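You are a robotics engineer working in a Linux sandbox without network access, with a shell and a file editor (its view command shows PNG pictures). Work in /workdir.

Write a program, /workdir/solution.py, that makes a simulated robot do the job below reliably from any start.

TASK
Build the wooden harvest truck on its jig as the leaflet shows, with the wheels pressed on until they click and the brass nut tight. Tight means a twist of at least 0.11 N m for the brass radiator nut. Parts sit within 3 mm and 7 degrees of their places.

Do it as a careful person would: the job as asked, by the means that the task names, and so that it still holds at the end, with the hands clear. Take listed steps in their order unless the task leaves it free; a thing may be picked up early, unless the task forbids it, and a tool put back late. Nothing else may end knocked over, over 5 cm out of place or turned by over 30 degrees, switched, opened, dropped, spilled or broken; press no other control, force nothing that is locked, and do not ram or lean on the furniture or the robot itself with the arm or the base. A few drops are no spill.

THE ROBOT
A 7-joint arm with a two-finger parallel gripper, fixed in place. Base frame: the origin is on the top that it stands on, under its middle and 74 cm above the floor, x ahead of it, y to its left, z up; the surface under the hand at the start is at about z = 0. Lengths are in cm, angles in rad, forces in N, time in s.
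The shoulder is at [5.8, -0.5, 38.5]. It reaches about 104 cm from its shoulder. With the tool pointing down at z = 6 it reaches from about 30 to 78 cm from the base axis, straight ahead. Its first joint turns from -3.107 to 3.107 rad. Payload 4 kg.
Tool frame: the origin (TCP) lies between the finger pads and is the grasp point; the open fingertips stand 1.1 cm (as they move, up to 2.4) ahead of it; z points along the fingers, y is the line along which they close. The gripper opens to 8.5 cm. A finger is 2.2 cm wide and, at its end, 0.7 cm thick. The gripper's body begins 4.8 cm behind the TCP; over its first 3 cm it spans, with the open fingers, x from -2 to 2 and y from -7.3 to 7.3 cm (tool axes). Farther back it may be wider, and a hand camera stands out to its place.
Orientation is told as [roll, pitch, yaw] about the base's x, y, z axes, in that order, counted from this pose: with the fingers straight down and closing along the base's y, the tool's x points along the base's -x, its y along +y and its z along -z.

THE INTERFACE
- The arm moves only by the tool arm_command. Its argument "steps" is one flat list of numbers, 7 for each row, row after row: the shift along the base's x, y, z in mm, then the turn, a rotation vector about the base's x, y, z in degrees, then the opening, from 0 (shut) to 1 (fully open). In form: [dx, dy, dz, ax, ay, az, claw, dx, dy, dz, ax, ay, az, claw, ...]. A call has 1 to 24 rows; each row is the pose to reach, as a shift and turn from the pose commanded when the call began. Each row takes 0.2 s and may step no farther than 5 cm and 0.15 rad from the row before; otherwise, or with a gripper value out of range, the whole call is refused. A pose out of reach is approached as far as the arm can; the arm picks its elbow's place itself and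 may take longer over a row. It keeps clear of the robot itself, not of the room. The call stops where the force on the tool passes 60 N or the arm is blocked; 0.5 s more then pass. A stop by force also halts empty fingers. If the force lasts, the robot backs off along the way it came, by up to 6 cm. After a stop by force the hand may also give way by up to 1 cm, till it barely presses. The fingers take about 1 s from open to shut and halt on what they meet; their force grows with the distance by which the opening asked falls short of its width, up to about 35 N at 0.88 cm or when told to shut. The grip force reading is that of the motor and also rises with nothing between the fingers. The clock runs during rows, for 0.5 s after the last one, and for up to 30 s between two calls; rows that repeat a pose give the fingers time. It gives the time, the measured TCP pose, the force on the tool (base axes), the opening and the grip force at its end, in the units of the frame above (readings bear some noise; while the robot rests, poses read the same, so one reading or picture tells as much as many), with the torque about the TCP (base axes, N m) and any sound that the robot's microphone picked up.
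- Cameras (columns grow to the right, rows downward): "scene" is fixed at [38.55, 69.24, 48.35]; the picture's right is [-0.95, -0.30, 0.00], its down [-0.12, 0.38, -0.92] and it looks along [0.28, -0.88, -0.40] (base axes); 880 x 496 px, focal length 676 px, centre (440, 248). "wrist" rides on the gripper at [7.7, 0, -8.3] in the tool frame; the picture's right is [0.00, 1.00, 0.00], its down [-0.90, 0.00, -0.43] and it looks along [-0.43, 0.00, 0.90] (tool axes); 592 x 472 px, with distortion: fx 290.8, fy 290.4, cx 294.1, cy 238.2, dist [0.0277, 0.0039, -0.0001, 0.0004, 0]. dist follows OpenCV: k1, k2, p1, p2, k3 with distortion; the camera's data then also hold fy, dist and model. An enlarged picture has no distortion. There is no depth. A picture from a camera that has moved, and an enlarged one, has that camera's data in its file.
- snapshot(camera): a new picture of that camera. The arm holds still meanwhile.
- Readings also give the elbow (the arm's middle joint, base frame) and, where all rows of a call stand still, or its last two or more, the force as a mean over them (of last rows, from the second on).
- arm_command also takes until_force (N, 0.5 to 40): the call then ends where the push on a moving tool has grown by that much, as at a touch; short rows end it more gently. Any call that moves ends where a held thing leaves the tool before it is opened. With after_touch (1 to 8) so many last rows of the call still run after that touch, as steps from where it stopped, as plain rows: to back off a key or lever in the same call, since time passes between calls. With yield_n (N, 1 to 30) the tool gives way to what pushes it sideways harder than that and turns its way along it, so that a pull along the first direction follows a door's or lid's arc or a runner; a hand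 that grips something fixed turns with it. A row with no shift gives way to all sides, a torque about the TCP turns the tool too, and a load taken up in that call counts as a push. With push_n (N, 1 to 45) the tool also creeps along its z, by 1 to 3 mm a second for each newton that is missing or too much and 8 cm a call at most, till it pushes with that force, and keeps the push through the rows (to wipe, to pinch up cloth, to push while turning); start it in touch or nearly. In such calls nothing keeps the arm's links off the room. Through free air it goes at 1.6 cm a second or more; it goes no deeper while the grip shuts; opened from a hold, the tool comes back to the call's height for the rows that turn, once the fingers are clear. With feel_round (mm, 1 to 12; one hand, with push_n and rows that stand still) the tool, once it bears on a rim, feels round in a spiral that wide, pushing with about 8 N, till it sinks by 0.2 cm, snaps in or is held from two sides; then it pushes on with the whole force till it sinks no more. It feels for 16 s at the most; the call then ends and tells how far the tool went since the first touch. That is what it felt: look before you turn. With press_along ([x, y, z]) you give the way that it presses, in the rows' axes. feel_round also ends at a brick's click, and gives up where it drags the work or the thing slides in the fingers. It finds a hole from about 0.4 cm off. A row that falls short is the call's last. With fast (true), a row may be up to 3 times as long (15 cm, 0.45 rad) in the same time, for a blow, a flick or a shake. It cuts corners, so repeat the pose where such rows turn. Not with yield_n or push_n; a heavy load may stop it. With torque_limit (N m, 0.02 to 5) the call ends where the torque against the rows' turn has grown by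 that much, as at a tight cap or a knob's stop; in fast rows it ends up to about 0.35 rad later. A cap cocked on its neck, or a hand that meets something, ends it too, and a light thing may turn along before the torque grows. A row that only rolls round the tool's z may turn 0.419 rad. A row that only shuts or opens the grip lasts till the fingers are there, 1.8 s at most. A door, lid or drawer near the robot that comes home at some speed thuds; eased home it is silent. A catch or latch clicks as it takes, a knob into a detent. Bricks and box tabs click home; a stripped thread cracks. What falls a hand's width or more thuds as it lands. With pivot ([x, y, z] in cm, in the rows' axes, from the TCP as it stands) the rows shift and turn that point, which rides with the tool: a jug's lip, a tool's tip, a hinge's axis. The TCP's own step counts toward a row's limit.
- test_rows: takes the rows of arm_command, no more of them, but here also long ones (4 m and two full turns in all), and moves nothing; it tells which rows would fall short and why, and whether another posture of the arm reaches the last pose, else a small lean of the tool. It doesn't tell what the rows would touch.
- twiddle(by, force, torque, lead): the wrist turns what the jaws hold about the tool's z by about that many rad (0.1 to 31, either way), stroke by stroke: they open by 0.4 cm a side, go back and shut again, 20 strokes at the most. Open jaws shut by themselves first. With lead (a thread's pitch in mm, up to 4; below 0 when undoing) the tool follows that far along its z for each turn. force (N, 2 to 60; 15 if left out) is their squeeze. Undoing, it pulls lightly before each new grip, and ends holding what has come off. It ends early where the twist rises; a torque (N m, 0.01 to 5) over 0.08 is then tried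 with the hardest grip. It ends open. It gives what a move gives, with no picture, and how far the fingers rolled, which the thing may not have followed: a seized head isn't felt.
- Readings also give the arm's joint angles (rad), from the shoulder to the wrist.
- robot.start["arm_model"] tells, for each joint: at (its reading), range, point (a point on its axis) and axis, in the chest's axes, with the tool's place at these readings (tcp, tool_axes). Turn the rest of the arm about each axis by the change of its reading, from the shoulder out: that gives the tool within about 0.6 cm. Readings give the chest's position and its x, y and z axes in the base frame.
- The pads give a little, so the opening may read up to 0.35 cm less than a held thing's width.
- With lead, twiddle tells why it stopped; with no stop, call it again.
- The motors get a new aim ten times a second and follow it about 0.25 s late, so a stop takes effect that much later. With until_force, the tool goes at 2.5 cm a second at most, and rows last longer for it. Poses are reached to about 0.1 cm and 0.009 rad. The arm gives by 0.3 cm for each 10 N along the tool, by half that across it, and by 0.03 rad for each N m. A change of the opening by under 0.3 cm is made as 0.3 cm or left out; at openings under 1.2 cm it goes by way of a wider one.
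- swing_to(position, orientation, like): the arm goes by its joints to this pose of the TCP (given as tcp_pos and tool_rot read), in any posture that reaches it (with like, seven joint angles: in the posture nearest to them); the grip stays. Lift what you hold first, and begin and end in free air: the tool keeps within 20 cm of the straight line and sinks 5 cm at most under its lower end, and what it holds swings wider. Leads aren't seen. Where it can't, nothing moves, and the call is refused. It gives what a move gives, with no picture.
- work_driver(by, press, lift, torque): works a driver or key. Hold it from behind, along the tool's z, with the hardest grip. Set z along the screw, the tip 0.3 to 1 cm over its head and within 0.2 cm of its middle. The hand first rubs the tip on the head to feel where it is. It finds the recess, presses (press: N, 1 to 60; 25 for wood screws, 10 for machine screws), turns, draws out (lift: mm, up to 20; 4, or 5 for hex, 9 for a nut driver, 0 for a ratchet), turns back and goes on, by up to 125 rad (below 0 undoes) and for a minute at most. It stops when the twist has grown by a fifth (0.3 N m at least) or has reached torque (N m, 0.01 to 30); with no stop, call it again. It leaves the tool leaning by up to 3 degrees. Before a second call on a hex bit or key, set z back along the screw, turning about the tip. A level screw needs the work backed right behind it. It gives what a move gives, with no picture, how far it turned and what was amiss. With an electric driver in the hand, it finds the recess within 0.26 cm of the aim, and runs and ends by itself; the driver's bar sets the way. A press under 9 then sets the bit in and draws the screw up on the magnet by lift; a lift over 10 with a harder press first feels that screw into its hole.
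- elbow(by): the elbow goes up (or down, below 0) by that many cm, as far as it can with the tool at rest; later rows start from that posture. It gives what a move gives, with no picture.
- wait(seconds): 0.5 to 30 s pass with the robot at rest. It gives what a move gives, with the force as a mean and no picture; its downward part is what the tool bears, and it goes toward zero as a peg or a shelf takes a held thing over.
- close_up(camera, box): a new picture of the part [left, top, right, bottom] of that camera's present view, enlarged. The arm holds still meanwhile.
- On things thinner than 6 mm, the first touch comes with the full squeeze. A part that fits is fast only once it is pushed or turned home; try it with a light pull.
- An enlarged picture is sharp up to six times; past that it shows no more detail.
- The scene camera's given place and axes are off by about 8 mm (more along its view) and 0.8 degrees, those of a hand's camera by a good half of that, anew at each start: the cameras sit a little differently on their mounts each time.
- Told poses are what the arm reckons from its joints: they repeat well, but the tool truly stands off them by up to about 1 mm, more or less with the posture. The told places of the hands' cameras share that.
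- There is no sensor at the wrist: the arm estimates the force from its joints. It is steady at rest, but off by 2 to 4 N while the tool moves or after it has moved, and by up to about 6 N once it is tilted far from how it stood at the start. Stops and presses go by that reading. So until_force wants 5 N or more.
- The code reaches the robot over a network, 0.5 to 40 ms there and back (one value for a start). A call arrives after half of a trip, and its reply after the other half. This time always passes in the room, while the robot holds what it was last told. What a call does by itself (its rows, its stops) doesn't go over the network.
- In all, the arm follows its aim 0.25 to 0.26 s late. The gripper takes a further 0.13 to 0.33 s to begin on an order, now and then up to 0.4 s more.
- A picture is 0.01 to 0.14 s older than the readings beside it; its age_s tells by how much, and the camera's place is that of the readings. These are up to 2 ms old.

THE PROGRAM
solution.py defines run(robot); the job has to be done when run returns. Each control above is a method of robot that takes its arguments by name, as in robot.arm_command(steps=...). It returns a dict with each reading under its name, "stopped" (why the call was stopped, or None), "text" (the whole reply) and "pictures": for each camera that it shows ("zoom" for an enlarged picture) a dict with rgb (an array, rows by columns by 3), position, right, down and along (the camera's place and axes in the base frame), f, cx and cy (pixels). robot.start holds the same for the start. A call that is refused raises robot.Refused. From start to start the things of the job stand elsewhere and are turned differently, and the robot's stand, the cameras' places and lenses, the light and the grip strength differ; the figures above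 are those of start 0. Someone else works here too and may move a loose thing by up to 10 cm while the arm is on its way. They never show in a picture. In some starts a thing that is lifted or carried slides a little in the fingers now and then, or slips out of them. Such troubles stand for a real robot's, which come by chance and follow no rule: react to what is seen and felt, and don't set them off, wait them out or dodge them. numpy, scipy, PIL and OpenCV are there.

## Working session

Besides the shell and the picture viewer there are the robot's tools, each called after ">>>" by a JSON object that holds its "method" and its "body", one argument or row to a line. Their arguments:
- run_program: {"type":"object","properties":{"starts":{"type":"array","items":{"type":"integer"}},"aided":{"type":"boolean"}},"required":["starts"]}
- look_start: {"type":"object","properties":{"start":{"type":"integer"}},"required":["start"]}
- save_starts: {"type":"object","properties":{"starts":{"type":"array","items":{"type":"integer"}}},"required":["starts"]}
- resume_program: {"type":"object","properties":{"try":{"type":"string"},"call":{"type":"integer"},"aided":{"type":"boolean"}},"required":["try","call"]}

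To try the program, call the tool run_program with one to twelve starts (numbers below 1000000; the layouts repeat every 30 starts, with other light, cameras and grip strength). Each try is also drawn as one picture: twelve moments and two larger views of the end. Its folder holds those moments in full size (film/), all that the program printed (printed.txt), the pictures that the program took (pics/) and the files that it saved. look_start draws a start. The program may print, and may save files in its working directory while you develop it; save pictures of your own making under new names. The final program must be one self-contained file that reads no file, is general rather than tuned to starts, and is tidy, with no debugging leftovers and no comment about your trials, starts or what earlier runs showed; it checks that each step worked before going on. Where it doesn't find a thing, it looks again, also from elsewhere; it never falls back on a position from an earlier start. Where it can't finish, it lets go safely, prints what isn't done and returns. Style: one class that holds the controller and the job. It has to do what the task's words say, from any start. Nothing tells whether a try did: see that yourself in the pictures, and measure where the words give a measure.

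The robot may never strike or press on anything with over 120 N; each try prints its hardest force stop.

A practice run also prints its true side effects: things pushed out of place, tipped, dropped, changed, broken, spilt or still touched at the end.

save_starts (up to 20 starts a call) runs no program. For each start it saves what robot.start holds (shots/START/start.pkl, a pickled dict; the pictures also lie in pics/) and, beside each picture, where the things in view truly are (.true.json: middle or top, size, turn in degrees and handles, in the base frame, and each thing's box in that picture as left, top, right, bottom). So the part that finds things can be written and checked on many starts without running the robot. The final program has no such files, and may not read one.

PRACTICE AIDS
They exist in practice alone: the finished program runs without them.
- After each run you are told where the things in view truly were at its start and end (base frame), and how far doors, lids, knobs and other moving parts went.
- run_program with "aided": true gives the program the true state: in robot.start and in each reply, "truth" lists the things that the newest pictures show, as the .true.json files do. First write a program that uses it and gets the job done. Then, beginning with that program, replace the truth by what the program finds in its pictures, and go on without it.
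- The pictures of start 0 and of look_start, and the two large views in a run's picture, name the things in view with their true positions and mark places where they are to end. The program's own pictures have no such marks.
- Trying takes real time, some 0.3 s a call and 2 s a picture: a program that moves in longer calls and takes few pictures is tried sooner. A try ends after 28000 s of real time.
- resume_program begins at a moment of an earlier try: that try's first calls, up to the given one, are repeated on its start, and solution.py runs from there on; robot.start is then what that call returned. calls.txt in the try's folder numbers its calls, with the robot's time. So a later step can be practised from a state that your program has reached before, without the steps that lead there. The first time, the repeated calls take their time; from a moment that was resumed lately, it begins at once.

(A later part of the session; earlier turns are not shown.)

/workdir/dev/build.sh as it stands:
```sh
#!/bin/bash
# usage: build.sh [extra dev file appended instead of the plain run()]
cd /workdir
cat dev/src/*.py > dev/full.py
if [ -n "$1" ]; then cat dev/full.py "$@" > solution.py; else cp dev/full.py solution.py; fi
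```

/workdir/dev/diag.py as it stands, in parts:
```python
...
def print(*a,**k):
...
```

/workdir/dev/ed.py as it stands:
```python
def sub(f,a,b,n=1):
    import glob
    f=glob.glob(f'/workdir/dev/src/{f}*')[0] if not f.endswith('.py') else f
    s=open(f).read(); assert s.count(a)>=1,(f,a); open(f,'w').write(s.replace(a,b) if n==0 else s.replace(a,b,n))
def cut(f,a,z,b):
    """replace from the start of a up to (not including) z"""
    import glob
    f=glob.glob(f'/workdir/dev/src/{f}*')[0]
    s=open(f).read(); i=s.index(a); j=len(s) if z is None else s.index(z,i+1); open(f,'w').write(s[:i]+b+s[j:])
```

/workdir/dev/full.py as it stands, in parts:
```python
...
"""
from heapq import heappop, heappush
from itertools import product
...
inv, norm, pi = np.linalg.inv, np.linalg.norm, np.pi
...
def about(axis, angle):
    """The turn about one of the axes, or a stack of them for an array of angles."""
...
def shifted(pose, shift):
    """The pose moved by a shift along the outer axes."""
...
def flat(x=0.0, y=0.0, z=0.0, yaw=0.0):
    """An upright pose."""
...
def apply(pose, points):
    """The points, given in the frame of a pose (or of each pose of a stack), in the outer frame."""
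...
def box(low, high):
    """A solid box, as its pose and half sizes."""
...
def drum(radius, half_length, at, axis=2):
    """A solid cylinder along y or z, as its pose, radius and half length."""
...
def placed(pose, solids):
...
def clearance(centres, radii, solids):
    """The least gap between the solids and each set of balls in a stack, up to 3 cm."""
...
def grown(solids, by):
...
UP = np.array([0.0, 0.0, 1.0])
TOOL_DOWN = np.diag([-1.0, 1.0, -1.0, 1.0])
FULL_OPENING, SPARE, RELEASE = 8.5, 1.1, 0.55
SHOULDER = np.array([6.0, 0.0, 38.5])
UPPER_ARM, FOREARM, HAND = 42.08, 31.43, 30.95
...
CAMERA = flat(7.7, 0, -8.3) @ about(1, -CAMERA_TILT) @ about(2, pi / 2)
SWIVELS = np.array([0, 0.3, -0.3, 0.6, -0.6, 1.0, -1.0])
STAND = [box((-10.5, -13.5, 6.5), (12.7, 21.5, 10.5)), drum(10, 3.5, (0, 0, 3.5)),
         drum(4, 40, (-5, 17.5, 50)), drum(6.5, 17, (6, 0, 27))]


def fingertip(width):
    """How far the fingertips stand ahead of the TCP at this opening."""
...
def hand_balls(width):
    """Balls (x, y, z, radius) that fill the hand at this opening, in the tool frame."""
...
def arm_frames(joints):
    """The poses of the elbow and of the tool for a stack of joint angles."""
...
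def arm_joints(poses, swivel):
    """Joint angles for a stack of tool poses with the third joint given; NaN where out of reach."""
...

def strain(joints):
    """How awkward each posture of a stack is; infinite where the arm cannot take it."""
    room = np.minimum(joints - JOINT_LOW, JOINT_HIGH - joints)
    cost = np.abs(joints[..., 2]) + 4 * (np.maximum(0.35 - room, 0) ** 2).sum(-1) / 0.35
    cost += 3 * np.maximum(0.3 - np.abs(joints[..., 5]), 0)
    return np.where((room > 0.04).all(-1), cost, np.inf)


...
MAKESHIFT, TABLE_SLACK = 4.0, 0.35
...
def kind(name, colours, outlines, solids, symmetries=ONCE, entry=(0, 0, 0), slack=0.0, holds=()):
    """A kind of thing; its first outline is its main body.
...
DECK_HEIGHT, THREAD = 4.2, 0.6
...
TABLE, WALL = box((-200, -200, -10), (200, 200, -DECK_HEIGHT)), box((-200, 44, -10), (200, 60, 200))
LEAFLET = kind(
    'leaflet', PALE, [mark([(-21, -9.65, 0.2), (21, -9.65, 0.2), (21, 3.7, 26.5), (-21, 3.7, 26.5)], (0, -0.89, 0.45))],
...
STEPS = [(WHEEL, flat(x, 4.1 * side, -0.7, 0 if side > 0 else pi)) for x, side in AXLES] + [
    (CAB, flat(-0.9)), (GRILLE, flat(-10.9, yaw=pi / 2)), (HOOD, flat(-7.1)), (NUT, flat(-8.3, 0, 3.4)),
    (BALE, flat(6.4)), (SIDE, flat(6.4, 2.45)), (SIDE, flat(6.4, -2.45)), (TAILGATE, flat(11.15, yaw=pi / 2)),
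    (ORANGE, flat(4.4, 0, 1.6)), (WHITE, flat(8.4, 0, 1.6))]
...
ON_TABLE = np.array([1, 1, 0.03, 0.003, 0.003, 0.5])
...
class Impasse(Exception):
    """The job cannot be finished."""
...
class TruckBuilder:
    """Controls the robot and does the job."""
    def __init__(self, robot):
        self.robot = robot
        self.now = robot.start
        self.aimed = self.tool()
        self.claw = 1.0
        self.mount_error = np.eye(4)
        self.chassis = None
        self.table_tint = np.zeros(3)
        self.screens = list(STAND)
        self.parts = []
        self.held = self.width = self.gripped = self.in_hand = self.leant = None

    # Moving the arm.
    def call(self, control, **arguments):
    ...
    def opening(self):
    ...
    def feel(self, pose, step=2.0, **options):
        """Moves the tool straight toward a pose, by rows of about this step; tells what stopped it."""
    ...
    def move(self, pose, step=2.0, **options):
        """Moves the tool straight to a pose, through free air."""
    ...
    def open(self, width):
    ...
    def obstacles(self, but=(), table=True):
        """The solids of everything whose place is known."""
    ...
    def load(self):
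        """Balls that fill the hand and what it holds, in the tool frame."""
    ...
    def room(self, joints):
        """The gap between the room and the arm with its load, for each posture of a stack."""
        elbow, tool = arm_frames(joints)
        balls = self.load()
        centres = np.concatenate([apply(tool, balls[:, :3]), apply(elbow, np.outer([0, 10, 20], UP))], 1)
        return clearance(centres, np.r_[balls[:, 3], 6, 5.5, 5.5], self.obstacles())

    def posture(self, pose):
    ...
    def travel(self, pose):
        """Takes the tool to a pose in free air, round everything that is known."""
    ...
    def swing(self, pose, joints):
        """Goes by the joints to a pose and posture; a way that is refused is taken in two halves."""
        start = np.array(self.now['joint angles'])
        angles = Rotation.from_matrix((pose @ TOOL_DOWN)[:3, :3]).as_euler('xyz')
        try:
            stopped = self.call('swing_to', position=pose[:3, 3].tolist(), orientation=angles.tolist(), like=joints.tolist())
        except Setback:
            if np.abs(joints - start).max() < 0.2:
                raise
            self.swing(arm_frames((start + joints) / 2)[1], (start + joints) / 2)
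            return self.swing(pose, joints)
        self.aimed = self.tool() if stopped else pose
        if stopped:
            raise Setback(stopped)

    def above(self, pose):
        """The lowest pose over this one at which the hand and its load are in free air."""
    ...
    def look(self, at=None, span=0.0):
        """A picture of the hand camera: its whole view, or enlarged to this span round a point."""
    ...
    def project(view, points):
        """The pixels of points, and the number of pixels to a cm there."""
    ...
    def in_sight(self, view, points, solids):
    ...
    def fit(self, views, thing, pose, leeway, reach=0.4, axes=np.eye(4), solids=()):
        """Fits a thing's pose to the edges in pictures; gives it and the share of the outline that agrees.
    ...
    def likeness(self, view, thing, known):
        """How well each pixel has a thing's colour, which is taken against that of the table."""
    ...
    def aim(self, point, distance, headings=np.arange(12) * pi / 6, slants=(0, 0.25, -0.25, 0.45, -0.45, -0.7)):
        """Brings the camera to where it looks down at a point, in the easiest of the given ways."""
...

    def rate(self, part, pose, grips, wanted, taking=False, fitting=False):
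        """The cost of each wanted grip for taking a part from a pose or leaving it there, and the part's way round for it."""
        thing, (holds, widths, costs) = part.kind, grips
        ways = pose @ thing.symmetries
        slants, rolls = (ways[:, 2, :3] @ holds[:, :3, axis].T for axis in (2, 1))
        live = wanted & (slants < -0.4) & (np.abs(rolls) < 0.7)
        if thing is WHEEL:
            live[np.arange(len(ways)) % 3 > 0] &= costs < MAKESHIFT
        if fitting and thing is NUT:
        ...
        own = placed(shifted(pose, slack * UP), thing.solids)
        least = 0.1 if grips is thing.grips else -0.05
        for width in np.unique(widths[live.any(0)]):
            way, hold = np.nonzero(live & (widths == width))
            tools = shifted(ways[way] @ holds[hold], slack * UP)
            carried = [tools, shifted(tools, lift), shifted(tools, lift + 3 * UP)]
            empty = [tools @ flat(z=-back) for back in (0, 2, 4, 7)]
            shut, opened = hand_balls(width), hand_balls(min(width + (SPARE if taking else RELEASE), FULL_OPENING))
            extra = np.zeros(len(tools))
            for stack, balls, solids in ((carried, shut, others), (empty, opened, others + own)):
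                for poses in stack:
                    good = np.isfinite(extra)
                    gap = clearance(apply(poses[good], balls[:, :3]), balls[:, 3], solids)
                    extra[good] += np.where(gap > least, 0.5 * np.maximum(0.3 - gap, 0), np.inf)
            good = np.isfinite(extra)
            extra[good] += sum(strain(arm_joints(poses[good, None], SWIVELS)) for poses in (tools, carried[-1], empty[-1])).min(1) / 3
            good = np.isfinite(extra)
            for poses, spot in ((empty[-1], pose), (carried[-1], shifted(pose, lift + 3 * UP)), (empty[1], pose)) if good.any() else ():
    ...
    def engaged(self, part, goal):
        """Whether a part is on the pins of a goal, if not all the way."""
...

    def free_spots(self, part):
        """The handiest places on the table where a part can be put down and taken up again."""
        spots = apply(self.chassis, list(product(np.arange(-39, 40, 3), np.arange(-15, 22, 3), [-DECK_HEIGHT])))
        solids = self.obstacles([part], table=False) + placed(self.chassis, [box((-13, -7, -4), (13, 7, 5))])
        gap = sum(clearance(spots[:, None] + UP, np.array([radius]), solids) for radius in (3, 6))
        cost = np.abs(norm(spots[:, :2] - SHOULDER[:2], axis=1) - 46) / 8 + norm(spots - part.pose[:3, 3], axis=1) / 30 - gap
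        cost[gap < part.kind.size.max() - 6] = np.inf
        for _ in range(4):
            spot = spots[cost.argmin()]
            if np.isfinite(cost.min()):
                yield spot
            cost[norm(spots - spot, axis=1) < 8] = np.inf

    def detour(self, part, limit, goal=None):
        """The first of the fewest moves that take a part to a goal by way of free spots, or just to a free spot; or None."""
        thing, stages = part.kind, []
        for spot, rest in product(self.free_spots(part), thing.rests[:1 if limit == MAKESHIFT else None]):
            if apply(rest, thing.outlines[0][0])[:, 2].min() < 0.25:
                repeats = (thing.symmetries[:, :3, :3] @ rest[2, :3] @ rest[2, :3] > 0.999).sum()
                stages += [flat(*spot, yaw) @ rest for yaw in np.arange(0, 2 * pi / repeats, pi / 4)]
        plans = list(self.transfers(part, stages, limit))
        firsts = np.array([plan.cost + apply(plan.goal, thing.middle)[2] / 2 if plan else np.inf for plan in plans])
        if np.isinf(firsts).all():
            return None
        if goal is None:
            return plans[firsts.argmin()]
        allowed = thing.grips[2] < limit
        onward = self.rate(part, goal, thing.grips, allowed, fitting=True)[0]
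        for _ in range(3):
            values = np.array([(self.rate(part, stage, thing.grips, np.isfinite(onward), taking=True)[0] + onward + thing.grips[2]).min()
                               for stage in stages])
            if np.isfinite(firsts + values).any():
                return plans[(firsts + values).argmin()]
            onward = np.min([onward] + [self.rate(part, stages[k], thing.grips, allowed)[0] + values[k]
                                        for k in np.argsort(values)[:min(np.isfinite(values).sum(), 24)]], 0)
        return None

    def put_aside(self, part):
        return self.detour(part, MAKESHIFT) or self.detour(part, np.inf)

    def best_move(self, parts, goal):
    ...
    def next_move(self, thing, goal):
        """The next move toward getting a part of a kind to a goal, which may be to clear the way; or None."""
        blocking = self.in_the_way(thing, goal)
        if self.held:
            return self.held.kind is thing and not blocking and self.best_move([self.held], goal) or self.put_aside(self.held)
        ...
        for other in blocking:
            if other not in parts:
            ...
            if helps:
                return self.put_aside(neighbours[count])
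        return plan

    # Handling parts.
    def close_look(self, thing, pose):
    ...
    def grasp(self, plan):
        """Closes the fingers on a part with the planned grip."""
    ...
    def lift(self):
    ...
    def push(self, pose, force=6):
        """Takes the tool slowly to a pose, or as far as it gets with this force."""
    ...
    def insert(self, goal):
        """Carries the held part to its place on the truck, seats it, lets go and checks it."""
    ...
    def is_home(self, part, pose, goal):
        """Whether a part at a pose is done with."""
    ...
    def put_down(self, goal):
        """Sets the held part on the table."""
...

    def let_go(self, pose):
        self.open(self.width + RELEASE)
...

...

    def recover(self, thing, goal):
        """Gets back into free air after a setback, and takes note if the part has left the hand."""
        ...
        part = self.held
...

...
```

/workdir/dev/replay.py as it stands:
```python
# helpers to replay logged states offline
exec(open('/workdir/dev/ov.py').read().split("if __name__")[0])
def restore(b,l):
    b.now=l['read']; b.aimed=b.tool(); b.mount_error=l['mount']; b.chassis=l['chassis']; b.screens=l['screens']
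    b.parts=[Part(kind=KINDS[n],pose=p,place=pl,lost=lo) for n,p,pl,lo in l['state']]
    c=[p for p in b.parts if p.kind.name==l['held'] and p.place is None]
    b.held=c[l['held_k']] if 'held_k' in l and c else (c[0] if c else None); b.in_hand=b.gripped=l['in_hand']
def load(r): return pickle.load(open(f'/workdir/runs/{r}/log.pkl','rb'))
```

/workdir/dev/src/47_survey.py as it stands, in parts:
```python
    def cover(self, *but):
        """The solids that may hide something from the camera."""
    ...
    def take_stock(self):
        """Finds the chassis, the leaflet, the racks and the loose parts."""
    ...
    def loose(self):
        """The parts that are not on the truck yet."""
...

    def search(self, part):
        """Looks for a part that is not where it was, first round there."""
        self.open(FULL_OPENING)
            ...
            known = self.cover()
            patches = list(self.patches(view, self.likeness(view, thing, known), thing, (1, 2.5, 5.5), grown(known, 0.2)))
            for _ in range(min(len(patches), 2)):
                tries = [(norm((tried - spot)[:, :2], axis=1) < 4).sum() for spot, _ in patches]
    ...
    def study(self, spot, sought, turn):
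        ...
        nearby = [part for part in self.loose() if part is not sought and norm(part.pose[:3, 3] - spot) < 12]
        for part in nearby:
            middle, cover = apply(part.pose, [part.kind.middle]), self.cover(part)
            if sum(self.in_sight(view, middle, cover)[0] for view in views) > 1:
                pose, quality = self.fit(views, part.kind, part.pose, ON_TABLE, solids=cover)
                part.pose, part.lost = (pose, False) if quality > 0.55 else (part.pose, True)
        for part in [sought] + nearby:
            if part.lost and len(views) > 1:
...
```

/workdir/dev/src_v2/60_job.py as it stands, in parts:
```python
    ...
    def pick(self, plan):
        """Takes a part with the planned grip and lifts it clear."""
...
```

View /tmp/m.png

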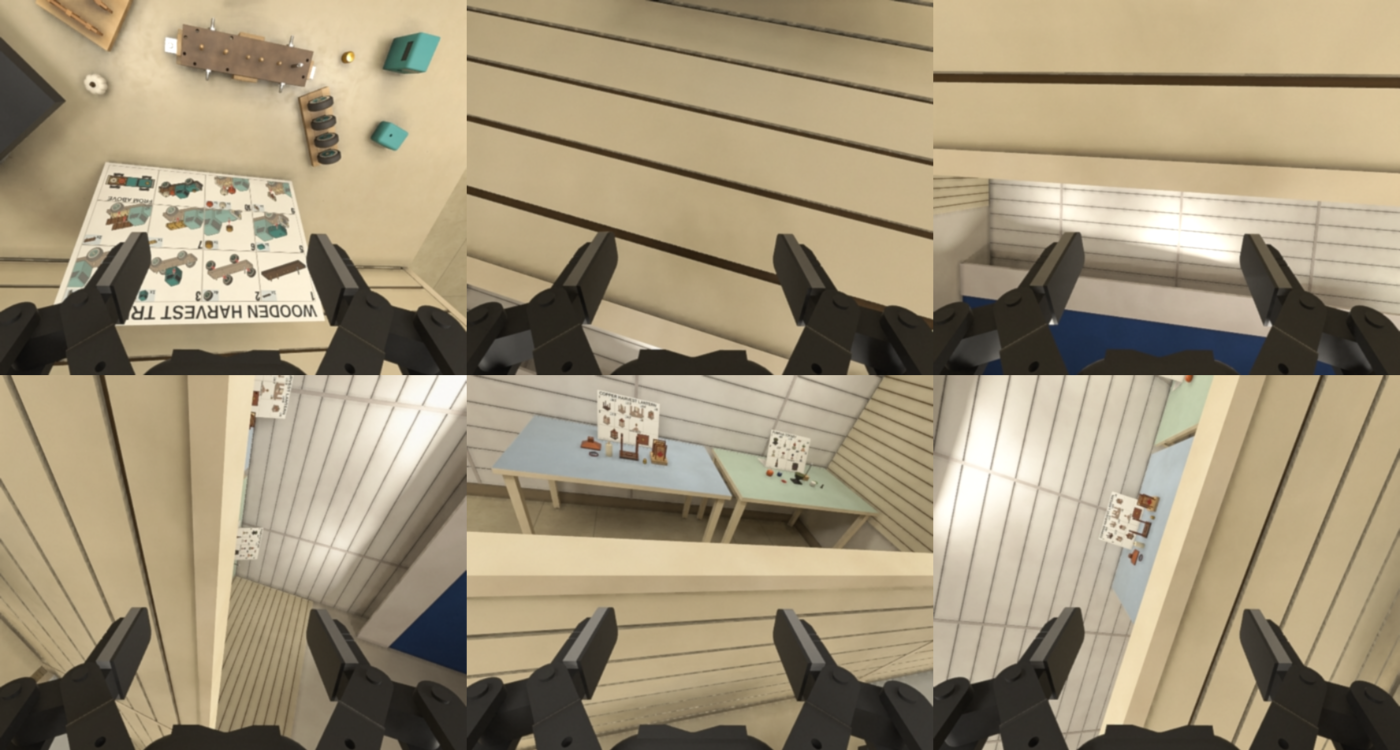

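```bash
cd /workdir; cat > /tmp/t4.py <<'E'
exec(open('/workdir/dev/full.py').read())
np.set_printoptions(precision=2,suppress=True,linewidth=170)
rng=np.random.default_rng(0)
q=rng.uniform([-0.7,0,-1,0.3,-3,0.3,-3],[1.2,1.2,1,2.2,3,1.95,3],(600000,7))
el,tool=arm_frames(q); cam=tool@CAMERA
for target,want in (((-7,17,75),(45,25,70)),((-7,17,75),(20,60,70)),((-7,17,75),(35,-15,70)),((-7,17,35),(45,25,40)),((-7,17,35),(15,55,40))):
    l=np.einsum('nij,ni->nj',cam[:,:3,:3],np.array(target)-cam[:,:3,3]); l/=norm(l,axis=1,keepdims=True)
    c=norm(l-[0,-0.2,0.98],axis=1)*100+norm(cam[:,:3,3]-want,axis=1)+20*(1+cam[:,2,1])
    k=c.argmin(); print(q[k].round(2).tolist(),cam[k,:3,3],c[k])
E
python3 /tmp/t4.py
```

```text
[-0.49, 1.09, -0.94, 1.96, -0.72, 1.87, 2.1] [32.48 11.68 55.77] 52.06344359090422
[0.29, 1.11, -0.93, 1.94, -1.0, 1.93, 1.19] [18.2  35.9  55.57] 53.02466846180038
[-0.49, 1.09, -0.94, 1.96, -0.72, 1.87, 2.1] [32.48 11.68 55.77] 59.24203931048489
[0.5, 1.18, -0.23, 1.71, -0.43, 1.92, 2.91] [23.2  23.43 37.  ] 24.589887285290914
[0.5, 1.18, -0.23, 1.71, -0.43, 1.92, 2.91] [23.2  23.43 37.  ] 35.27576808112877
```

```bash
cd /workdir; cat > /tmp/t4.py <<'E'
exec(open('/workdir/dev/full.py').read())
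from scipy.optimize import minimize
np.set_printoptions(precision=2,suppress=True,linewidth=170)
rng=np.random.default_rng(0)
lo,hi=np.array([-0.9,-0.3,-1.4,0.3,-3,-1.98,-3]),np.array([1.25,1.45,1.4,2.4,3,1.98,3])
q=rng.uniform(lo,hi,(600000,7))
def cost(q,target,want):
    el,tool=arm_frames(q); cam=tool@CAMERA
    l=np.einsum('nij,ni->nj',cam[:,:3,:3],np.array(target)-cam[:,:3,3]); l/=norm(l,axis=1,keepdims=True)
    return np.maximum(norm(l-[0,-0.2,0.98],axis=1)-0.25,0)*150+norm(cam[:,:3,3]-want,axis=1)+5*np.maximum(30-tool[:,2,3],0)
out=[]
for target,want in (((-7,17,80),(45,15,75)),((-7,17,80),(10,60,75)),((-7,17,80),(35,-15,80)),((-7,17,35),(45,25,40)),((-7,17,35),(5,55,40))):
    c=cost(q,target,want); r=minimize(lambda x:cost(x[None],target,want)[0],q[c.argmin()],bounds=list(zip(lo,hi)))
    print(r.x.round(2).tolist(),(arm_frames(r.x)[1]@CAMERA)[:3,3],r.fun); out.append(r.x.round(2).tolist())
open('/workdir/dev/probe_q.txt','w').write(str(out))
E
python3 /tmp/t4.py
cat > dev/probe_post2.py <<'E'
import pickle
def run(robot):
    b=TruckBuilder(robot); pics=[]
    for q in eval(open('/workdir/dev/probe_q.txt').read()):
        try:
            b.swing(arm_frames(np.array([0.3,0.3,0,1.2,0,1.3,0]))[1],np.array([0.3,0.3,0,1.2,0,1.3,0]))
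            b.swing(arm_frames(np.array(q))[1],np.array(q))
        except Setback as e: print(e)
        v=b.look(); pics.append((v.told,v.image,v.focal,v.centre))
    pickle.dump(pics,open('log.pkl','wb'))
E
dev/build.sh dev/probe_post2.py
```

```text
[-0.63, 0.94, -1.23, 1.86, -0.94, 1.97, 2.3] [31.21  6.19 67.67] 17.422862718160612
[0.56, 0.93, -1.22, 1.7, 2.06, -1.88, -1.61] [ 7.07 35.87 71.21] 24.59688627387482
[-0.77, 1.08, -1.16, 2.03, -0.82, 1.96, 2.39] [30.26  0.32 61.71] 22.04648277693178
[-0.36, 1.06, -0.84, 1.54, 2.83, -1.82, -2.98] [41.11 19.67 35.41] 8.035521427444902
[0.68, 1.24, -1.37, 1.35, 0.04, 1.82, -0.45] [ 6.56 44.7  37.38] 10.736719001135908
```

>>> {"method": "run_program", "body": {
  "starts": [3],
  "aided": true
}}

```text
start 3: the program ran to its end; ended at 94 s after 29 calls; force stops 0; side effects: none; picture: runs/023_start3/film.png
truly, at the start (base frame, cm): teal truck hood middle [52.5, 58.8, 1.7], turned 30.0 degrees; teal truck cab middle [74.4, 47.0, 3.3], turned -123.0 degrees; slatted truck side middle [36.8, 4.1, 2.7], turned -107.0 degrees; slatted truck side middle [40.4, 3.0, 2.7], turned -107.0 degrees; cream truck tailgate middle [33.2, 5.2, 2.6], turned -17.0 degrees; silver truck grille middle [29.5, 6.3, 2.9], turned -17.0 degrees; little hay bale middle [38.6, 34.7, 0.8], turned 142.0 degrees; orange wooden pumpkin middle [22.4, 22.5, 2.0], turned 75.0 degrees; white wooden pumpkin middle [18.0, -2.5, 2.0], turned -5.0 degrees; wooden truck wheel middle [52.0, 45.4, 3.3], turned -108.0 degrees; wooden truck wheel middle [55.8, 44.2, 3.3], turned -108.0 degrees; wooden truck wheel middle [59.6, 43.0, 3.3], turned -108.0 degrees; wooden truck wheel middle [63.5, 41.8, 3.3], turned -108.0 degrees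; brass radiator nut middle [31.2, 26.2, 0.9], turned 113.0 degrees; wooden truck chassis middle [46.0, 29.1, 5.6], turned -135.0 degrees; rail holder middle [35.0, 4.7, 0.9], turned -107.0 degrees
truly, at the end (base frame, cm): teal truck hood middle [52.5, 58.8, 1.7], turned 30.0 degrees; teal truck cab middle [74.4, 47.0, 3.3], turned -123.0 degrees; slatted truck side middle [36.8, 4.1, 2.7], turned -107.0 degrees; slatted truck side middle [40.4, 3.0, 2.7], turned -107.0 degrees; cream truck tailgate middle [33.2, 5.2, 2.6], turned -17.0 degrees; silver truck grille middle [29.5, 6.3, 2.9], turned -17.0 degrees; little hay bale middle [38.6, 34.7, 0.8], turned 142.0 degrees; orange wooden pumpkin middle [22.4, 22.5, 2.0], turned 75.0 degrees; white wooden pumpkin middle [18.0, -2.5, 2.0], turned -5.0 degrees; wooden truck wheel middle [52.0, 45.4, 3.3], turned -108.0 degrees; wooden truck wheel middle [55.8, 44.2, 3.3], turned -108.0 degrees; wooden truck wheel middle [59.6, 43.0, 3.3], turned -108.0 degrees; wooden truck wheel middle [63.5, 41.8, 3.3], turned -108.0 degrees; brass radiator nut middle [31.2, 26.2, 0.9], turned 113.0 degrees
```

```bash
cd /workdir; cat > /tmp/t5.py <<'E'
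exec(open('/workdir/dev/full.py').read())
import pickle
pics=pickle.load(open('runs/023_start3/log.pkl','rb'))
ims=[np.clip(p[1],0,255).astype(np.uint8) for p in pics]
for im,(told,_,f,c) in zip(ims,pics):
    for z in range(10,130,10):
        l=apply(inv(told),(-5,17.5,z))
        if l[2]>1: u=(c+f*l[:2]/l[2]).astype(int); cv2.circle(im,tuple(u.tolist()),3,(255,0,0),-1); cv2.putText(im,str(z),tuple(u.tolist()),0,0.6,(255,255,0),2)
ims.append(ims[0]*0)
m=np.vstack([np.hstack(ims[:3]),np.hstack(ims[3:])]); print(m.shape); cv2.imwrite('/tmp/m.png',m[...,::-1])
E
python3 /tmp/t5.py
```

```text
(952, 1776, 3)
```

View /tmp/m.png

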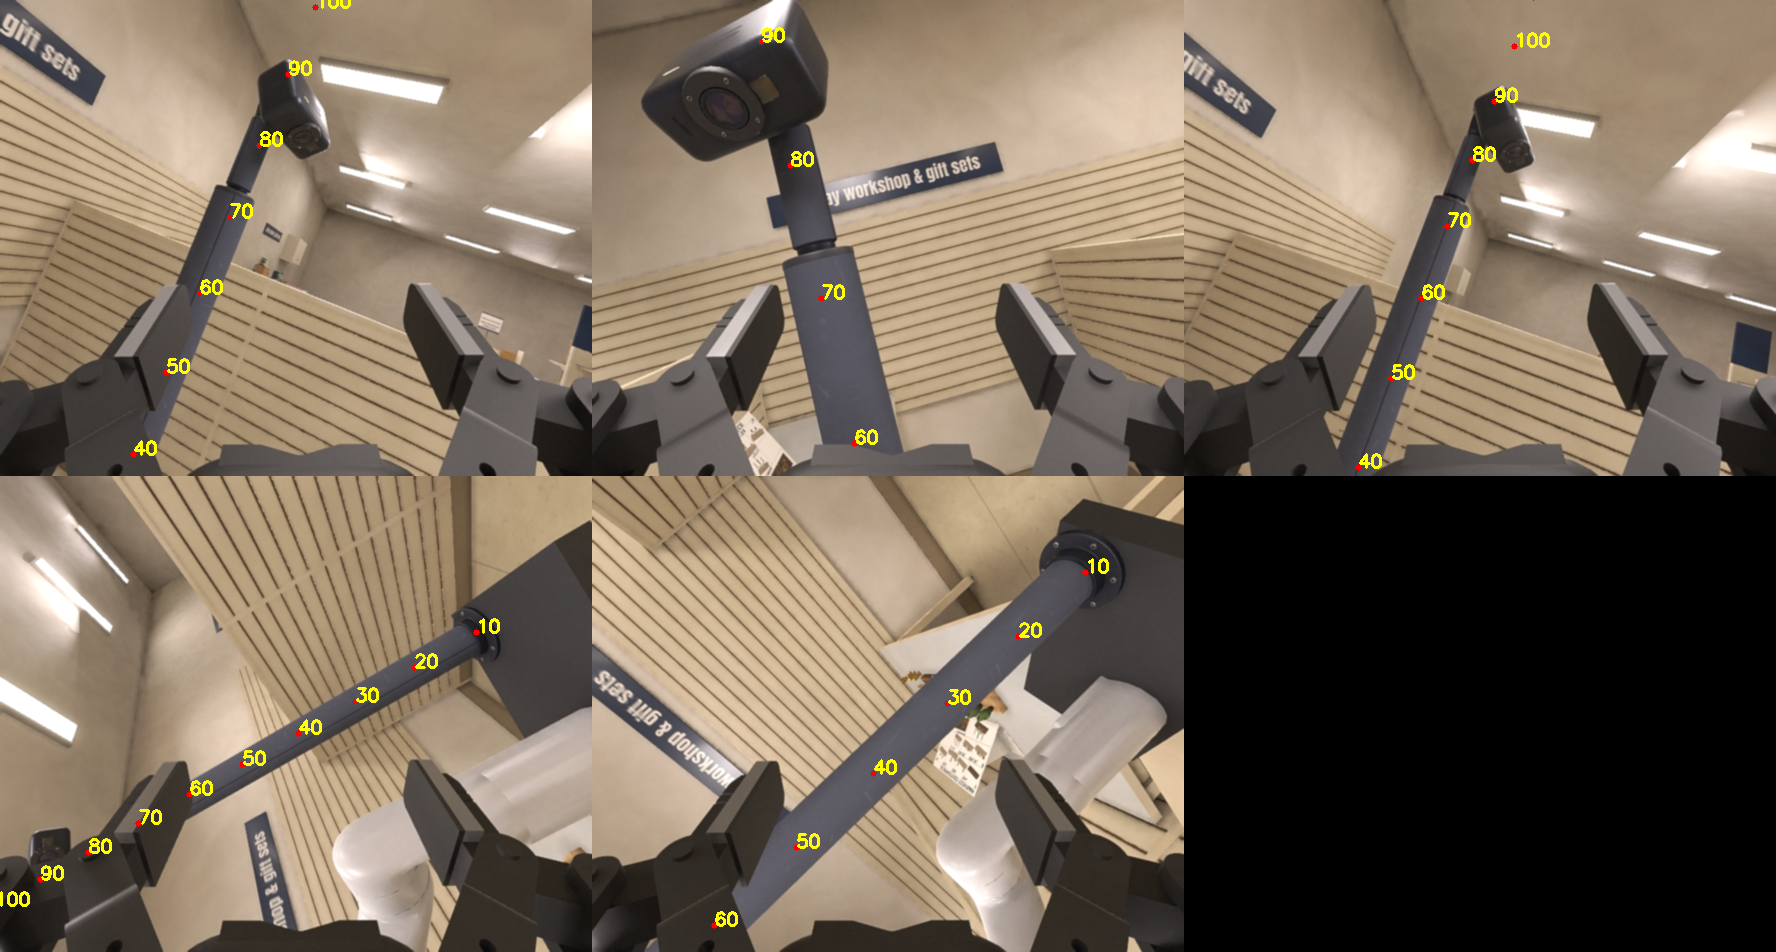

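```bash
cd /workdir; cat > /tmp/t6.py <<'E'
exec(open('/workdir/dev/full.py').read())
import pickle
np.set_printoptions(precision=2,suppress=True,linewidth=170)
pics=pickle.load(open('runs/023_start3/log.pkl','rb'))
def tri(obs):
    A=np.zeros((3,3)); b=np.zeros(3)
    for k,u in obs:
        told,_,f,c=pics[k]; d=told[:3,:3]@np.r_[(np.array(u)-c)/f,1]; d/=norm(d); M=np.eye(3)-np.outer(d,d); A+=M; b+=M@told[:3,3]
    return np.linalg.solve(A,b)
print('centre',tri([(0,(294,110)),(1,(143,80)),(2,(320,131))]),'lens',tri([(0,(308,137)),(1,(126,104)),(2,(333,152))]))
# visual hull of the head
G=np.moveaxis(np.mgrid[-14:14:.5,8:30:.5,74:98:.5],0,-1).reshape(-1,3); ok=np.ones(len(G),bool)
for k,poly in ((0,[(258,78),(282,60),(296,64),(326,115),(329,148),(305,158),(272,128),(258,105)]),(1,[(50,98),(190,0),(212,0),(237,55),(234,108),(112,162),(70,135)]),(2,[(290,100),(312,90),(328,97),(348,140),(348,162),(325,172),(298,140)])):
    told,_,f,c=pics[k]; l=apply(inv(told),G); u=c+f*l[:,:2]/l[:,2:]
    ok&=np.array([cv2.pointPolygonTest(np.float32(poly),tuple(p),False)>=0 for p in u.tolist()])
print(G[ok].min(0),G[ok].max(0))
E
python3 /tmp/t6.py
```

```text
centre [-1.63 18.78 84.77] lens [ 0.58 20.54 81.8 ]
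[-11.   13.   79.5] [ 3.5 25.5 94. ]
```

```bash
cd /workdir; cp -r dev/src dev/src_v3; cat > /tmp/e.py <<'E'
import sys; sys.path.insert(0,'/workdir/dev')
from ed import *
sub('10','''STAND = [box((-10.5, -13.5, 6.5), (12.7, 21.5, 10.5)), drum(10, 3.5, (0, 0, 3.5)),
         drum(4, 40, (-5, 17.5, 50)), drum(6.5, 17, (6, 0, 27))]
''','''MAST = [drum(2.8, 36, (-5, 17.5, 46)), box((-8, 12, 79), (4, 26, 92))]
STAND = MAST + [box((-10.5, -13.5, 6.5), (12.7, 21.5, 10.5)), drum(10, 3.5, (0, 0, 3.5)),
                drum(4.5, 1, (-5, 17.5, 11)), drum(6.5, 17, (6, 0, 27))]
''')
sub('10','SWIVELS = np.array([0, 0.3, -0.3, 0.6, -0.6, 1.0, -1.0])','SWIVELS = np.array([0, 0.3, -0.3, 0.6, -0.6, 1.0, -1.0, -1.35])')
sub('10','''def strain(joints):
''','''def mast_gap(joints):
    """The gap between the arm's links and the mast of the stand, for each posture of a stack."""
    elbow = arm_frames(joints)[0]
    upper = np.linspace(SHOULDER, elbow[:, :3, 3], 9, axis=1)[:, 3:]
    links = np.concatenate([upper, apply(elbow, np.outer(np.linspace(0, FOREARM, 7), UP))], 1)
    return clearance(links, np.full(13, 4.7), MAST)


def strain(joints):
''')
sub('10','''    return np.where((room > 0.04).all(-1), cost, np.inf)
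''','''    cost = np.where((room > 0.04).all(-1), cost, np.inf)
    near = np.isfinite(cost) & ((joints[..., 0] > 0.7) | (joints[..., 1] < 0.2))
    gap = mast_gap(joints[near])
    cost[near] += np.where(gap > 0.5, 0.3 * (3 - gap), np.inf)
    return cost
''')
sub('30','''        return clearance(centres, np.r_[balls[:, 3], 6, 5.5, 5.5], self.obstacles())
''','''        return np.minimum(clearance(centres, np.r_[balls[:, 3], 5, 5, 5], self.obstacles()), mast_gap(joints) + 1)
''')
sub('30','''        """Goes by the joints to a pose and posture; a way that is refused is taken in two halves."""''',
'''        """Goes by the joints to a pose and posture; a way that is refused is taken in halves, and at last by rows."""''')
sub('30','''            if np.abs(joints - start).max() < 0.2:
                raise
''','''            if np.abs(joints - start).max() < 0.15:
                return self.move(pose, until_force=10)
''')
sub('30','''        self.parts = []
''','''        self.parts = []
        self.failed = []
''')
sub('50','''            extra = np.zeros(len(tools))
''','''            failures = sum((np.abs(tools - failed)[:, :3] * [4, 4, 4, 0.7]).max((1, 2)) < 1 for failed in self.failed)
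            extra = np.zeros(len(tools)) + np.where(failures > 1, np.inf, 1.5 * failures)
''')
E
python3 /tmp/e.py; dev/build.sh; time python3 dev/plan_test.py "[17,10,8,7,3,13,18]"
```

```text
17 15.1s >hood:2.3/32/32 >nut:0.8/8/8
10 13.9s >bale:0.2/0/0 cab:10.6/60/60 >hood:1.4/8/8
8 72.0s >oran:0.0/0/0 >gril:7.2/45/45 >gril:7.7/45/45 >side:4.3/48/138 side:5.7/66/24 tail:6.1/30/30
7 10.7s 
3 11.4s 
13 9.4s >nut:2.0/24/24
real	2m13.731s
user	2m12.900s
sys	0m1.020s
```

```bash
cd /workdir; cat > /tmp/e.py <<'E'
import sys; sys.path.insert(0,'/workdir/dev')
from ed import *
cut('60','    def recover(',None,'''    def recover(self, plan):
        """Gets back into free air after a setback, and takes note of a part that has left the hand or a move that has failed."""
        self.call('wait', seconds=1)
        part = self.held
        if part and (abs(self.opening() - self.width) > 0.45 or self.opening() < 0.15):
            part.pose, part.lost, self.held = self.tool() @ self.in_hand, True, None
        elif plan:
            self.failed.append(plan.goal @ inv(self.in_hand) if part else plan.take)
            if part and plan.fitting and self.engaged(part, plan.goal):
                part.lost = True
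                self.let_go(self.tool() @ self.in_hand)
        if not self.held and self.room(np.array([self.now['joint angles']]))[0] < 2:
            self.feel(self.aimed @ flat(z=-4), 1.0, until_force=10)
        self.feel(self.above(self.aimed), 1.0, until_force=10)

    def carry_out(self, plan, goal):
        """Takes up the part of a plan or, if it is in the hand, brings it to the plan's end."""
        if plan.part is not self.held:
            self.grasp(plan)
            if not (plan.fitting and self.engaged(plan.part, goal)):
                self.lift()
        elif plan.fitting:
            self.gripped, self.in_hand = (pose @ inv(plan.goal) @ goal for pose in (self.gripped, self.in_hand))
            plan.goal = goal
            self.insert(goal)
        else:
            self.put_down(plan.goal)

    def install(self, thing, place):
        """Gets a part of a kind to its place on the truck."""
        self.failed, reviewed = [], 0
        for _ in range(40):
            goal, plan = self.chassis @ place, None
            try:
                if not self.held and len(self.failed) >= reviewed + 2:
                    reviewed = len(self.failed)
                    self.review()
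                for part in self.loose():
                    if part.lost and not self.held:
                        self.search(part)
                    if part.kind is thing and part is not self.held and not part.lost and self.is_home(part, part.pose, goal):
                        part.place = place
                        return
                if self.held or not any(part.lost for part in self.loose()):
                    plan = self.next_move(thing, goal)
                    if plan:
                        self.carry_out(plan, goal)
                    elif self.failed:
                        self.failed, reviewed = [], 0
                    else:
                        break
            except Setback as setback:
                print(f'{thing.name}: {str(setback).splitlines()[0]}')
                with suppress(Setback):
                    self.recover(plan)
        raise Impasse(f'the {thing.name} could not be fitted')

    def retire(self):
        """Sets down what is in the hand and takes the hand clear."""
        with suppress(Setback):
            plan = self.held and self.put_aside(self.held)
            if plan:
                self.put_down(plan.goal)
        with suppress(Setback):
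            if self.held:
                self.push(shifted(self.aimed, -self.aimed[2, 3] * UP))
                self.let_go(self.tool() @ self.in_hand)
            self.feel(shifted(self.aimed, 10 * UP), until_force=10)

    def build(self):
        """Does the steps of the leaflet in their order, or tells which are left."""
        steps = list(STEPS)
        try:
            self.take_stock()
            while steps:
                self.install(*steps[0])
                del steps[0]
            print('The truck is built.')
        except (Setback, Impasse) as reason:
            print(f'Stopped: {reason}. Not fitted:', ', '.join(thing.name for thing, _ in steps))
        self.retire()


def run(robot):
    TruckBuilder(robot).build()
''')
sub('10','from heapq import','from contextlib import suppress\nfrom heapq import')
sub('47','''    def search(self, part):
''','''    def review(self):
        """Checks that each loose part is still where it was."""
        self.open(FULL_OPENING)
        for part in self.loose():
            if not part.lost and self.aim(apply(part.pose, part.kind.middle), 24):
                self.recheck(part, [self.close_look(part.kind, part.pose)])

    def recheck(self, part, views):
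        """Fits a loose part anew where it was; it is lost if it is not there."""
        pose, quality = self.fit(views, part.kind, part.pose, ON_TABLE, solids=self.cover(part))
        part.pose, part.lost = (pose, False) if quality > 0.55 else (part.pose, True)

    def search(self, part):
''')
sub('47','''            patches = list(self.patches(view, self.likeness(view, thing, known), thing, (1, 2.5, 5.5), grown(known, 0.2)))
''','''            like = self.likeness(view, thing, known)
            for other in self.parts:
                low, high = (pick(thing.colours[:, None, :, end], other.kind.colours[..., end]) for end, pick in enumerate((np.maximum, np.minimum)))
                if not other.lost and (low < high).all(2).any():
                    outline = cv2.convexHull(self.project(view, apply(other.pose, other.kind.skin))[0].astype(np.int32))
                    like *= cv2.fillConvexPoly(np.ones_like(like), outline, 0.35)
            patches = list(self.patches(view, like, thing, (1, 2.5, 5.5), grown(known, 0.2)))
''')
cut('47','''        for part in nearby:
''','''        for part in [sought] + nearby:''','''        for part in nearby:
            if not part.lost and sum(self.in_sight(view, apply(part.pose, [part.kind.middle]), self.cover(part))[0] for view in views) > 1:
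                self.recheck(part, views)
''')
E
python3 /tmp/e.py; sed -n '/def search/,/def untwisted/p' dev/src/47_survey.py; cat dev/drop_plan_test.py
```

```text
    def search(self, part):
        """Looks for a part that is not where it was, first round there."""
        self.open(FULL_OPENING)
        thing, last, tried = part.kind, part.pose[:3, 3] * [1, 1, 0], np.zeros((0, 3))
        for view in self.viewpoints([last]):
            known = self.cover()
            like = self.likeness(view, thing, known)
            for other in self.parts:
                low, high = (pick(thing.colours[:, None, :, end], other.kind.colours[..., end]) for end, pick in enumerate((np.maximum, np.minimum)))
                if not other.lost and (low < high).all(2).any():
                    outline = cv2.convexHull(self.project(view, apply(other.pose, other.kind.skin))[0].astype(np.int32))
                    like *= cv2.fillConvexPoly(np.ones_like(like), outline, 0.35)
            patches = list(self.patches(view, like, thing, (1, 2.5, 5.5), grown(known, 0.2)))
            for _ in range(min(len(patches), 2)):
                tries = [(norm((tried - spot)[:, :2], axis=1) < 4).sum() for spot, _ in patches]
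                k = np.argmax([plain / (8 + norm(spot - last)) / 3 ** count for (spot, plain), count in zip(patches, tries)])
                tried = np.r_[tried, [patches[k][0]]]
                self.study(patches[k][0], part, 0.4 * tries[k])
                if not part.lost:
                    return
        raise Impasse(f'the {thing.name} was not found')

    def study(self, spot, sought, turn):
        """Looks closely at a spot from several sides, for a lost part and for any others that it has disturbed."""
        outward = np.arctan2(*(spot - SHOULDER)[1::-1]) + turn + np.array([-0.3, 0, 0.3])
        views = [self.look(spot, 10 + 1.2 * sought.kind.size.max()) for heading in (-2.2, -0.8, 0.8, 2.2)
                 if self.aim(spot, 21, outward + heading, (0.5, 0.3, 0.7, 0.1, 0.9))]
        nearby = [part for part in self.loose() if part is not sought and norm(part.pose[:3, 3] - spot) < 12]
        for part in nearby:
            if not part.lost and sum(self.in_sight(view, apply(part.pose, [part.kind.middle]), self.cover(part))[0] for view in views) > 1:
                self.recheck(part, views)
        for part in [sought] + nearby:
            if part.lost and len(views) > 1:
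                pose, quality = self.posed(views, part.kind, spot, self.cover())
                if quality > 0.6:
                    part.pose, part.lost = self.untwisted(part.kind, pose), False

    def untwisted(self, thing, pose):
import sys,time,pickle; sys.path.insert(0,'/workdir/dev')
exec(open('/workdir/dev/full.py').read())
from lay import things,short
exec(open('/workdir/dev/truthworld.py').read())
np.set_printoptions(precision=2,suppress=True,linewidth=160)
def up(P):
    v=P[2,:3]; k=np.abs(v).argmax(); return ('+' if v[k]>0 else '-')+'xyz'[k]
tilt=lambda T: np.degrees(np.arccos(min(1,-T[2,2])))
for s in eval(sys.argv[1]):
    T=things(s); rng=np.random.default_rng(s)
    R=SimpleNamespace(start=pickle.load(open(f'/workdir/shots/{s}/start.pkl','rb')))
    b=TruckBuilder(R); world_from_truth(b,T)
    for n,(kd,pl) in enumerate(STEPS):
        c=[p for p in b.parts if p.kind is kd and p.place is None]
        if not c: continue
        g=b.chassis@pl; part=c[0]; home=part.pose
        for o in c[1:]: o.lost=True
        for rest in kd.rests if n not in (1,2,10,13) else []:
            if apply(rest,kd.outlines[0][0])[:,2].min()>0.25 or (len(sys.argv)>2 and kd.name not in sys.argv[2]): continue
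            while True:
                at=home[:3,3]+(g-home)[:3,3]*rng.uniform(0,1)+rng.normal(0,4,3); P=flat(*at[:2],0,rng.uniform(0,2*pi))@rest
                pts=apply(P,np.r_[kd.skin,[kd.middle]])
                if clearance(pts[None],np.zeros(len(pts)),b.obstacles([part],table=False))[0]>0.1: break
            part.pose=b.untwisted(kd,P); saved=[p.pose for p in b.parts]; out=[]; t0=time.time()
            for i in range(5):
                plan=b.next_move(kd,g)
                if plan is None: out.append('NONE'); break
                q=plan.part; cand=[(np.abs(apply(inv(plan.take),apply(q.pose@S,q.kind.skin))).sum(),S) for S in q.kind.symmetries[:1]]
                out.append(f"{'' if q is part else q.kind.name}[{plan.cost:.1f} w{plan.width:.1f} t{tilt(plan.take):.0f}]{'FIT' if plan.fitting else up(plan.goal)}")
                q.pose=plan.goal
                if plan.fitting: break
            print(s,kd.name,up(P),'r%.0f'%norm(P[:2,3]-SHOULDER[:2]),(inv(b.chassis)@P)[:2,3].round(),f'{time.time()-t0:.0f}s',*out,flush=True)
            for p,q in zip(b.parts,saved): p.pose=q
        for o in c[1:]: o.lost=False
        part.pose=g; part.place=pl
```

```bash
cd /workdir; cat > /tmp/e.py <<'E'
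import sys; sys.path.insert(0,'/workdir/dev')
from ed import *
cut('50','    def free_spots(','    def detour(','''    def handiness(self, part, spots):
        """How handy each spot of the table is for a part: well within reach, and away from other things and the edge."""
        solids = self.obstacles([part], table=False) + placed(self.chassis, KEEP_CLEAR)
        gap = sum(clearance(spots[:, None] + UP, np.array([radius]), solids) for radius in (3, 6))
        return gap - np.abs(norm(spots[:, :2] - SHOULDER[:2], axis=1) - 46) / 8, gap > part.kind.size.max() - 6

    def free_spots(self, part):
        """The handiest places on the table where a part can be put down and taken up again."""
        spots = apply(self.chassis, list(product(np.arange(-39, 40, 3), np.arange(-15, 22, 3), [-DECK_HEIGHT])))
        worth, free = self.handiness(part, spots)
        worth -= norm(spots - part.pose[:3, 3], axis=1) / 30
        for _ in range(4):
            if free.any():
                spot = spots[free][worth[free].argmax()]
                free &= norm(spots - spot, axis=1) >= 8
                yield spot

    def drag_plan(self, part):
        """The best way to drag a part that no grip reaches to a handier spot, under the shut fingertips; or None."""
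        thing, others, balls = part.kind, self.obstacles([part]), hand_balls(0)
        points = apply(part.pose, np.r_[thing.skin, [thing.middle]])
        paths = about(2, np.arange(24) * pi / 12)[:, None, :3, 0] * np.arange(7)[:, None]
        gaps = np.array([clearance(points + path[:, None], np.zeros(len(points)), others) for path in paths])
        worth = self.handiness(part, (points[-1] * [1, 1, 0] + paths).reshape(-1, 3))[0].reshape(gaps.shape)
        gains = np.where(np.minimum.accumulate(gaps, 1) > gaps[0, 0] - 0.2, worth - worth[0, 0], 0)
        options = []
        for yaw, tilt, share in product(np.arange(12) * pi / 6, (0, 0.35, -0.35, 0.7, -0.7), (0, 0.3, -0.3)):
            spot = apply(part.pose, thing.middle + share * thing.size * (np.arange(3) == thing.size.argmax())) * [1, 1, 0]
            tool = flat(*spot, yaw) @ about(1, tilt) @ flat(-np.sign(tilt)) @ TOOL_DOWN @ flat(z=-fingertip(0))
            tools = shifted(np.tile(tool, (100, 1, 1)), np.outer(np.arange(100, 0, -1) / 10, UP))
            tool = tools[(clearance(apply(tools, balls[:, :3]), balls[:, 3], placed(part.pose, thing.solids)) < 0.05).argmax()]
            tools = shifted(np.tile(tool, (gains.size, 1, 1)), paths.reshape(-1, 3))
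            room = clearance(apply(tools, balls[:, :3]), balls[:, 3], others).reshape(gains.shape)
            cost = strain(arm_joints(tools[:, None], SWIVELS)).min(1).reshape(gains.shape) + np.where(room > 0.05, 0, np.inf)
            cost = np.maximum.accumulate(cost, 1) + np.where(gains > 0.5, -gains, np.inf)
            cost += abs(tilt) + 3 * abs(share) + self.mishaps(tool[None])[0]
            options.append(SimpleNamespace(part=part, cost=cost.min(), take=tool, goal=None, fitting=False, by=paths.reshape(-1, 3)[cost.argmin()]))
        plan = min(options, key=lambda plan: plan.cost)
        return plan if np.isfinite(plan.cost) else None

''')
sub('50','''            failures = sum((np.abs(tools - failed)[:, :3] * [4, 4, 4, 0.7]).max((1, 2)) < 1 for failed in self.failed)
            extra = np.zeros(len(tools)) + np.where(failures > 1, np.inf, 1.5 * failures)
''','''            extra = self.mishaps(tools)
''')
sub('50','''    def rate(self''','''    def mishaps(self, tools):
        """A cost for each tool pose of a stack at which moves have failed; after the second one it is given up."""
        count = sum(((np.abs(tools - pose)[:, :3] * [4, 4, 4, 0.7]).max((1, 2)) < 1 for pose in self.failed), np.zeros(len(tools)))
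        return np.where(count > 1, np.inf, 1.5 * count)

    def rate(self''')
sub('50','''        return self.detour(part, MAKESHIFT) or self.detour(part, np.inf)
''','''        return self.detour(part, MAKESHIFT) or self.detour(part, np.inf) or part is not self.held and self.drag_plan(part)
''')
sub('50','''                return self.put_aside(neighbours[count])
        return plan
''','''                return self.put_aside(neighbours[count]) or self.drag_plan(parts[0])
        return plan or not self.engaged(parts[0], goal) and self.drag_plan(parts[0])
''')
sub('20','''LEAFLET = kind(''','''KEEP_CLEAR = [box((-13, -7, -4), (13, 7, 5)), box((-200, -60, -10), (200, -22, 10))]
LEAFLET = kind(''')
sub('60','''        if plan.part is not self.held:
            self.grasp(plan)
''','''        if plan.goal is None:
            self.drag(plan)
        elif plan.part is not self.held:
            self.grasp(plan)
''')
sub('60','''    def let_go(''','''    def drag(self, plan):
        """Presses the shut fingertips on a part and draws it along the table."""
        self.open(0)
        self.travel(plan.take @ flat(z=-5))
        self.move(shifted(plan.take, 0.3 * UP), 1.0, until_force=8)
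        plan.part.pose, plan.part.lost = shifted(plan.part.pose, plan.by), True
        self.push(shifted(plan.take, -0.3 * UP))
        self.feel(shifted(self.aimed, plan.by), 0.3, push_n=7, press_along=[0, 0, -1])
        self.move(self.aimed @ flat(z=-5), 1.0)

    def let_go(''')
E
python3 /tmp/e.py; dev/build.sh; cat > /tmp/t7.py <<'E'
exec(open('/workdir/dev/replay.py').read())
import time
np.set_printoptions(precision=2,suppress=True,linewidth=170)
for run,ns in (('021_start17',[892]),('021_start7',None)):
    L=load(run)
    R=SimpleNamespace(start=pickle.load(open('/workdir/shots/17/start.pkl','rb'))); b=TruckBuilder(R)
    if ns is None:
        import re; ns=[]
        for l in open(f'/workdir/runs/{run}/diag.txt'):
            if 'False' in l and 'planned' in l: ns.append((int(l[1:].split()[0])+1,l.split()[3]))
    else: ns=[(892,'nut')]
    for n,name in ns:
        l=[e for e in L if e['n']<=n][-1]; restore(b,l)
        for p in b.loose():
            if p.kind.name==name:
                t=time.time(); plan=b.drag_plan(p); print(run,n,name,apply(inv(b.chassis)@p.pose,p.kind.middle),p.lost,plan and (plan.cost,plan.by@b.chassis[:3,:3],(inv(b.chassis)@plan.take)[:3,2:].T),time.time()-t)
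E
python3 /tmp/t7.py
```

```text
021_start17 892 nut [ 3.93  4.75 -3.36] False None 7.766451597213745
```

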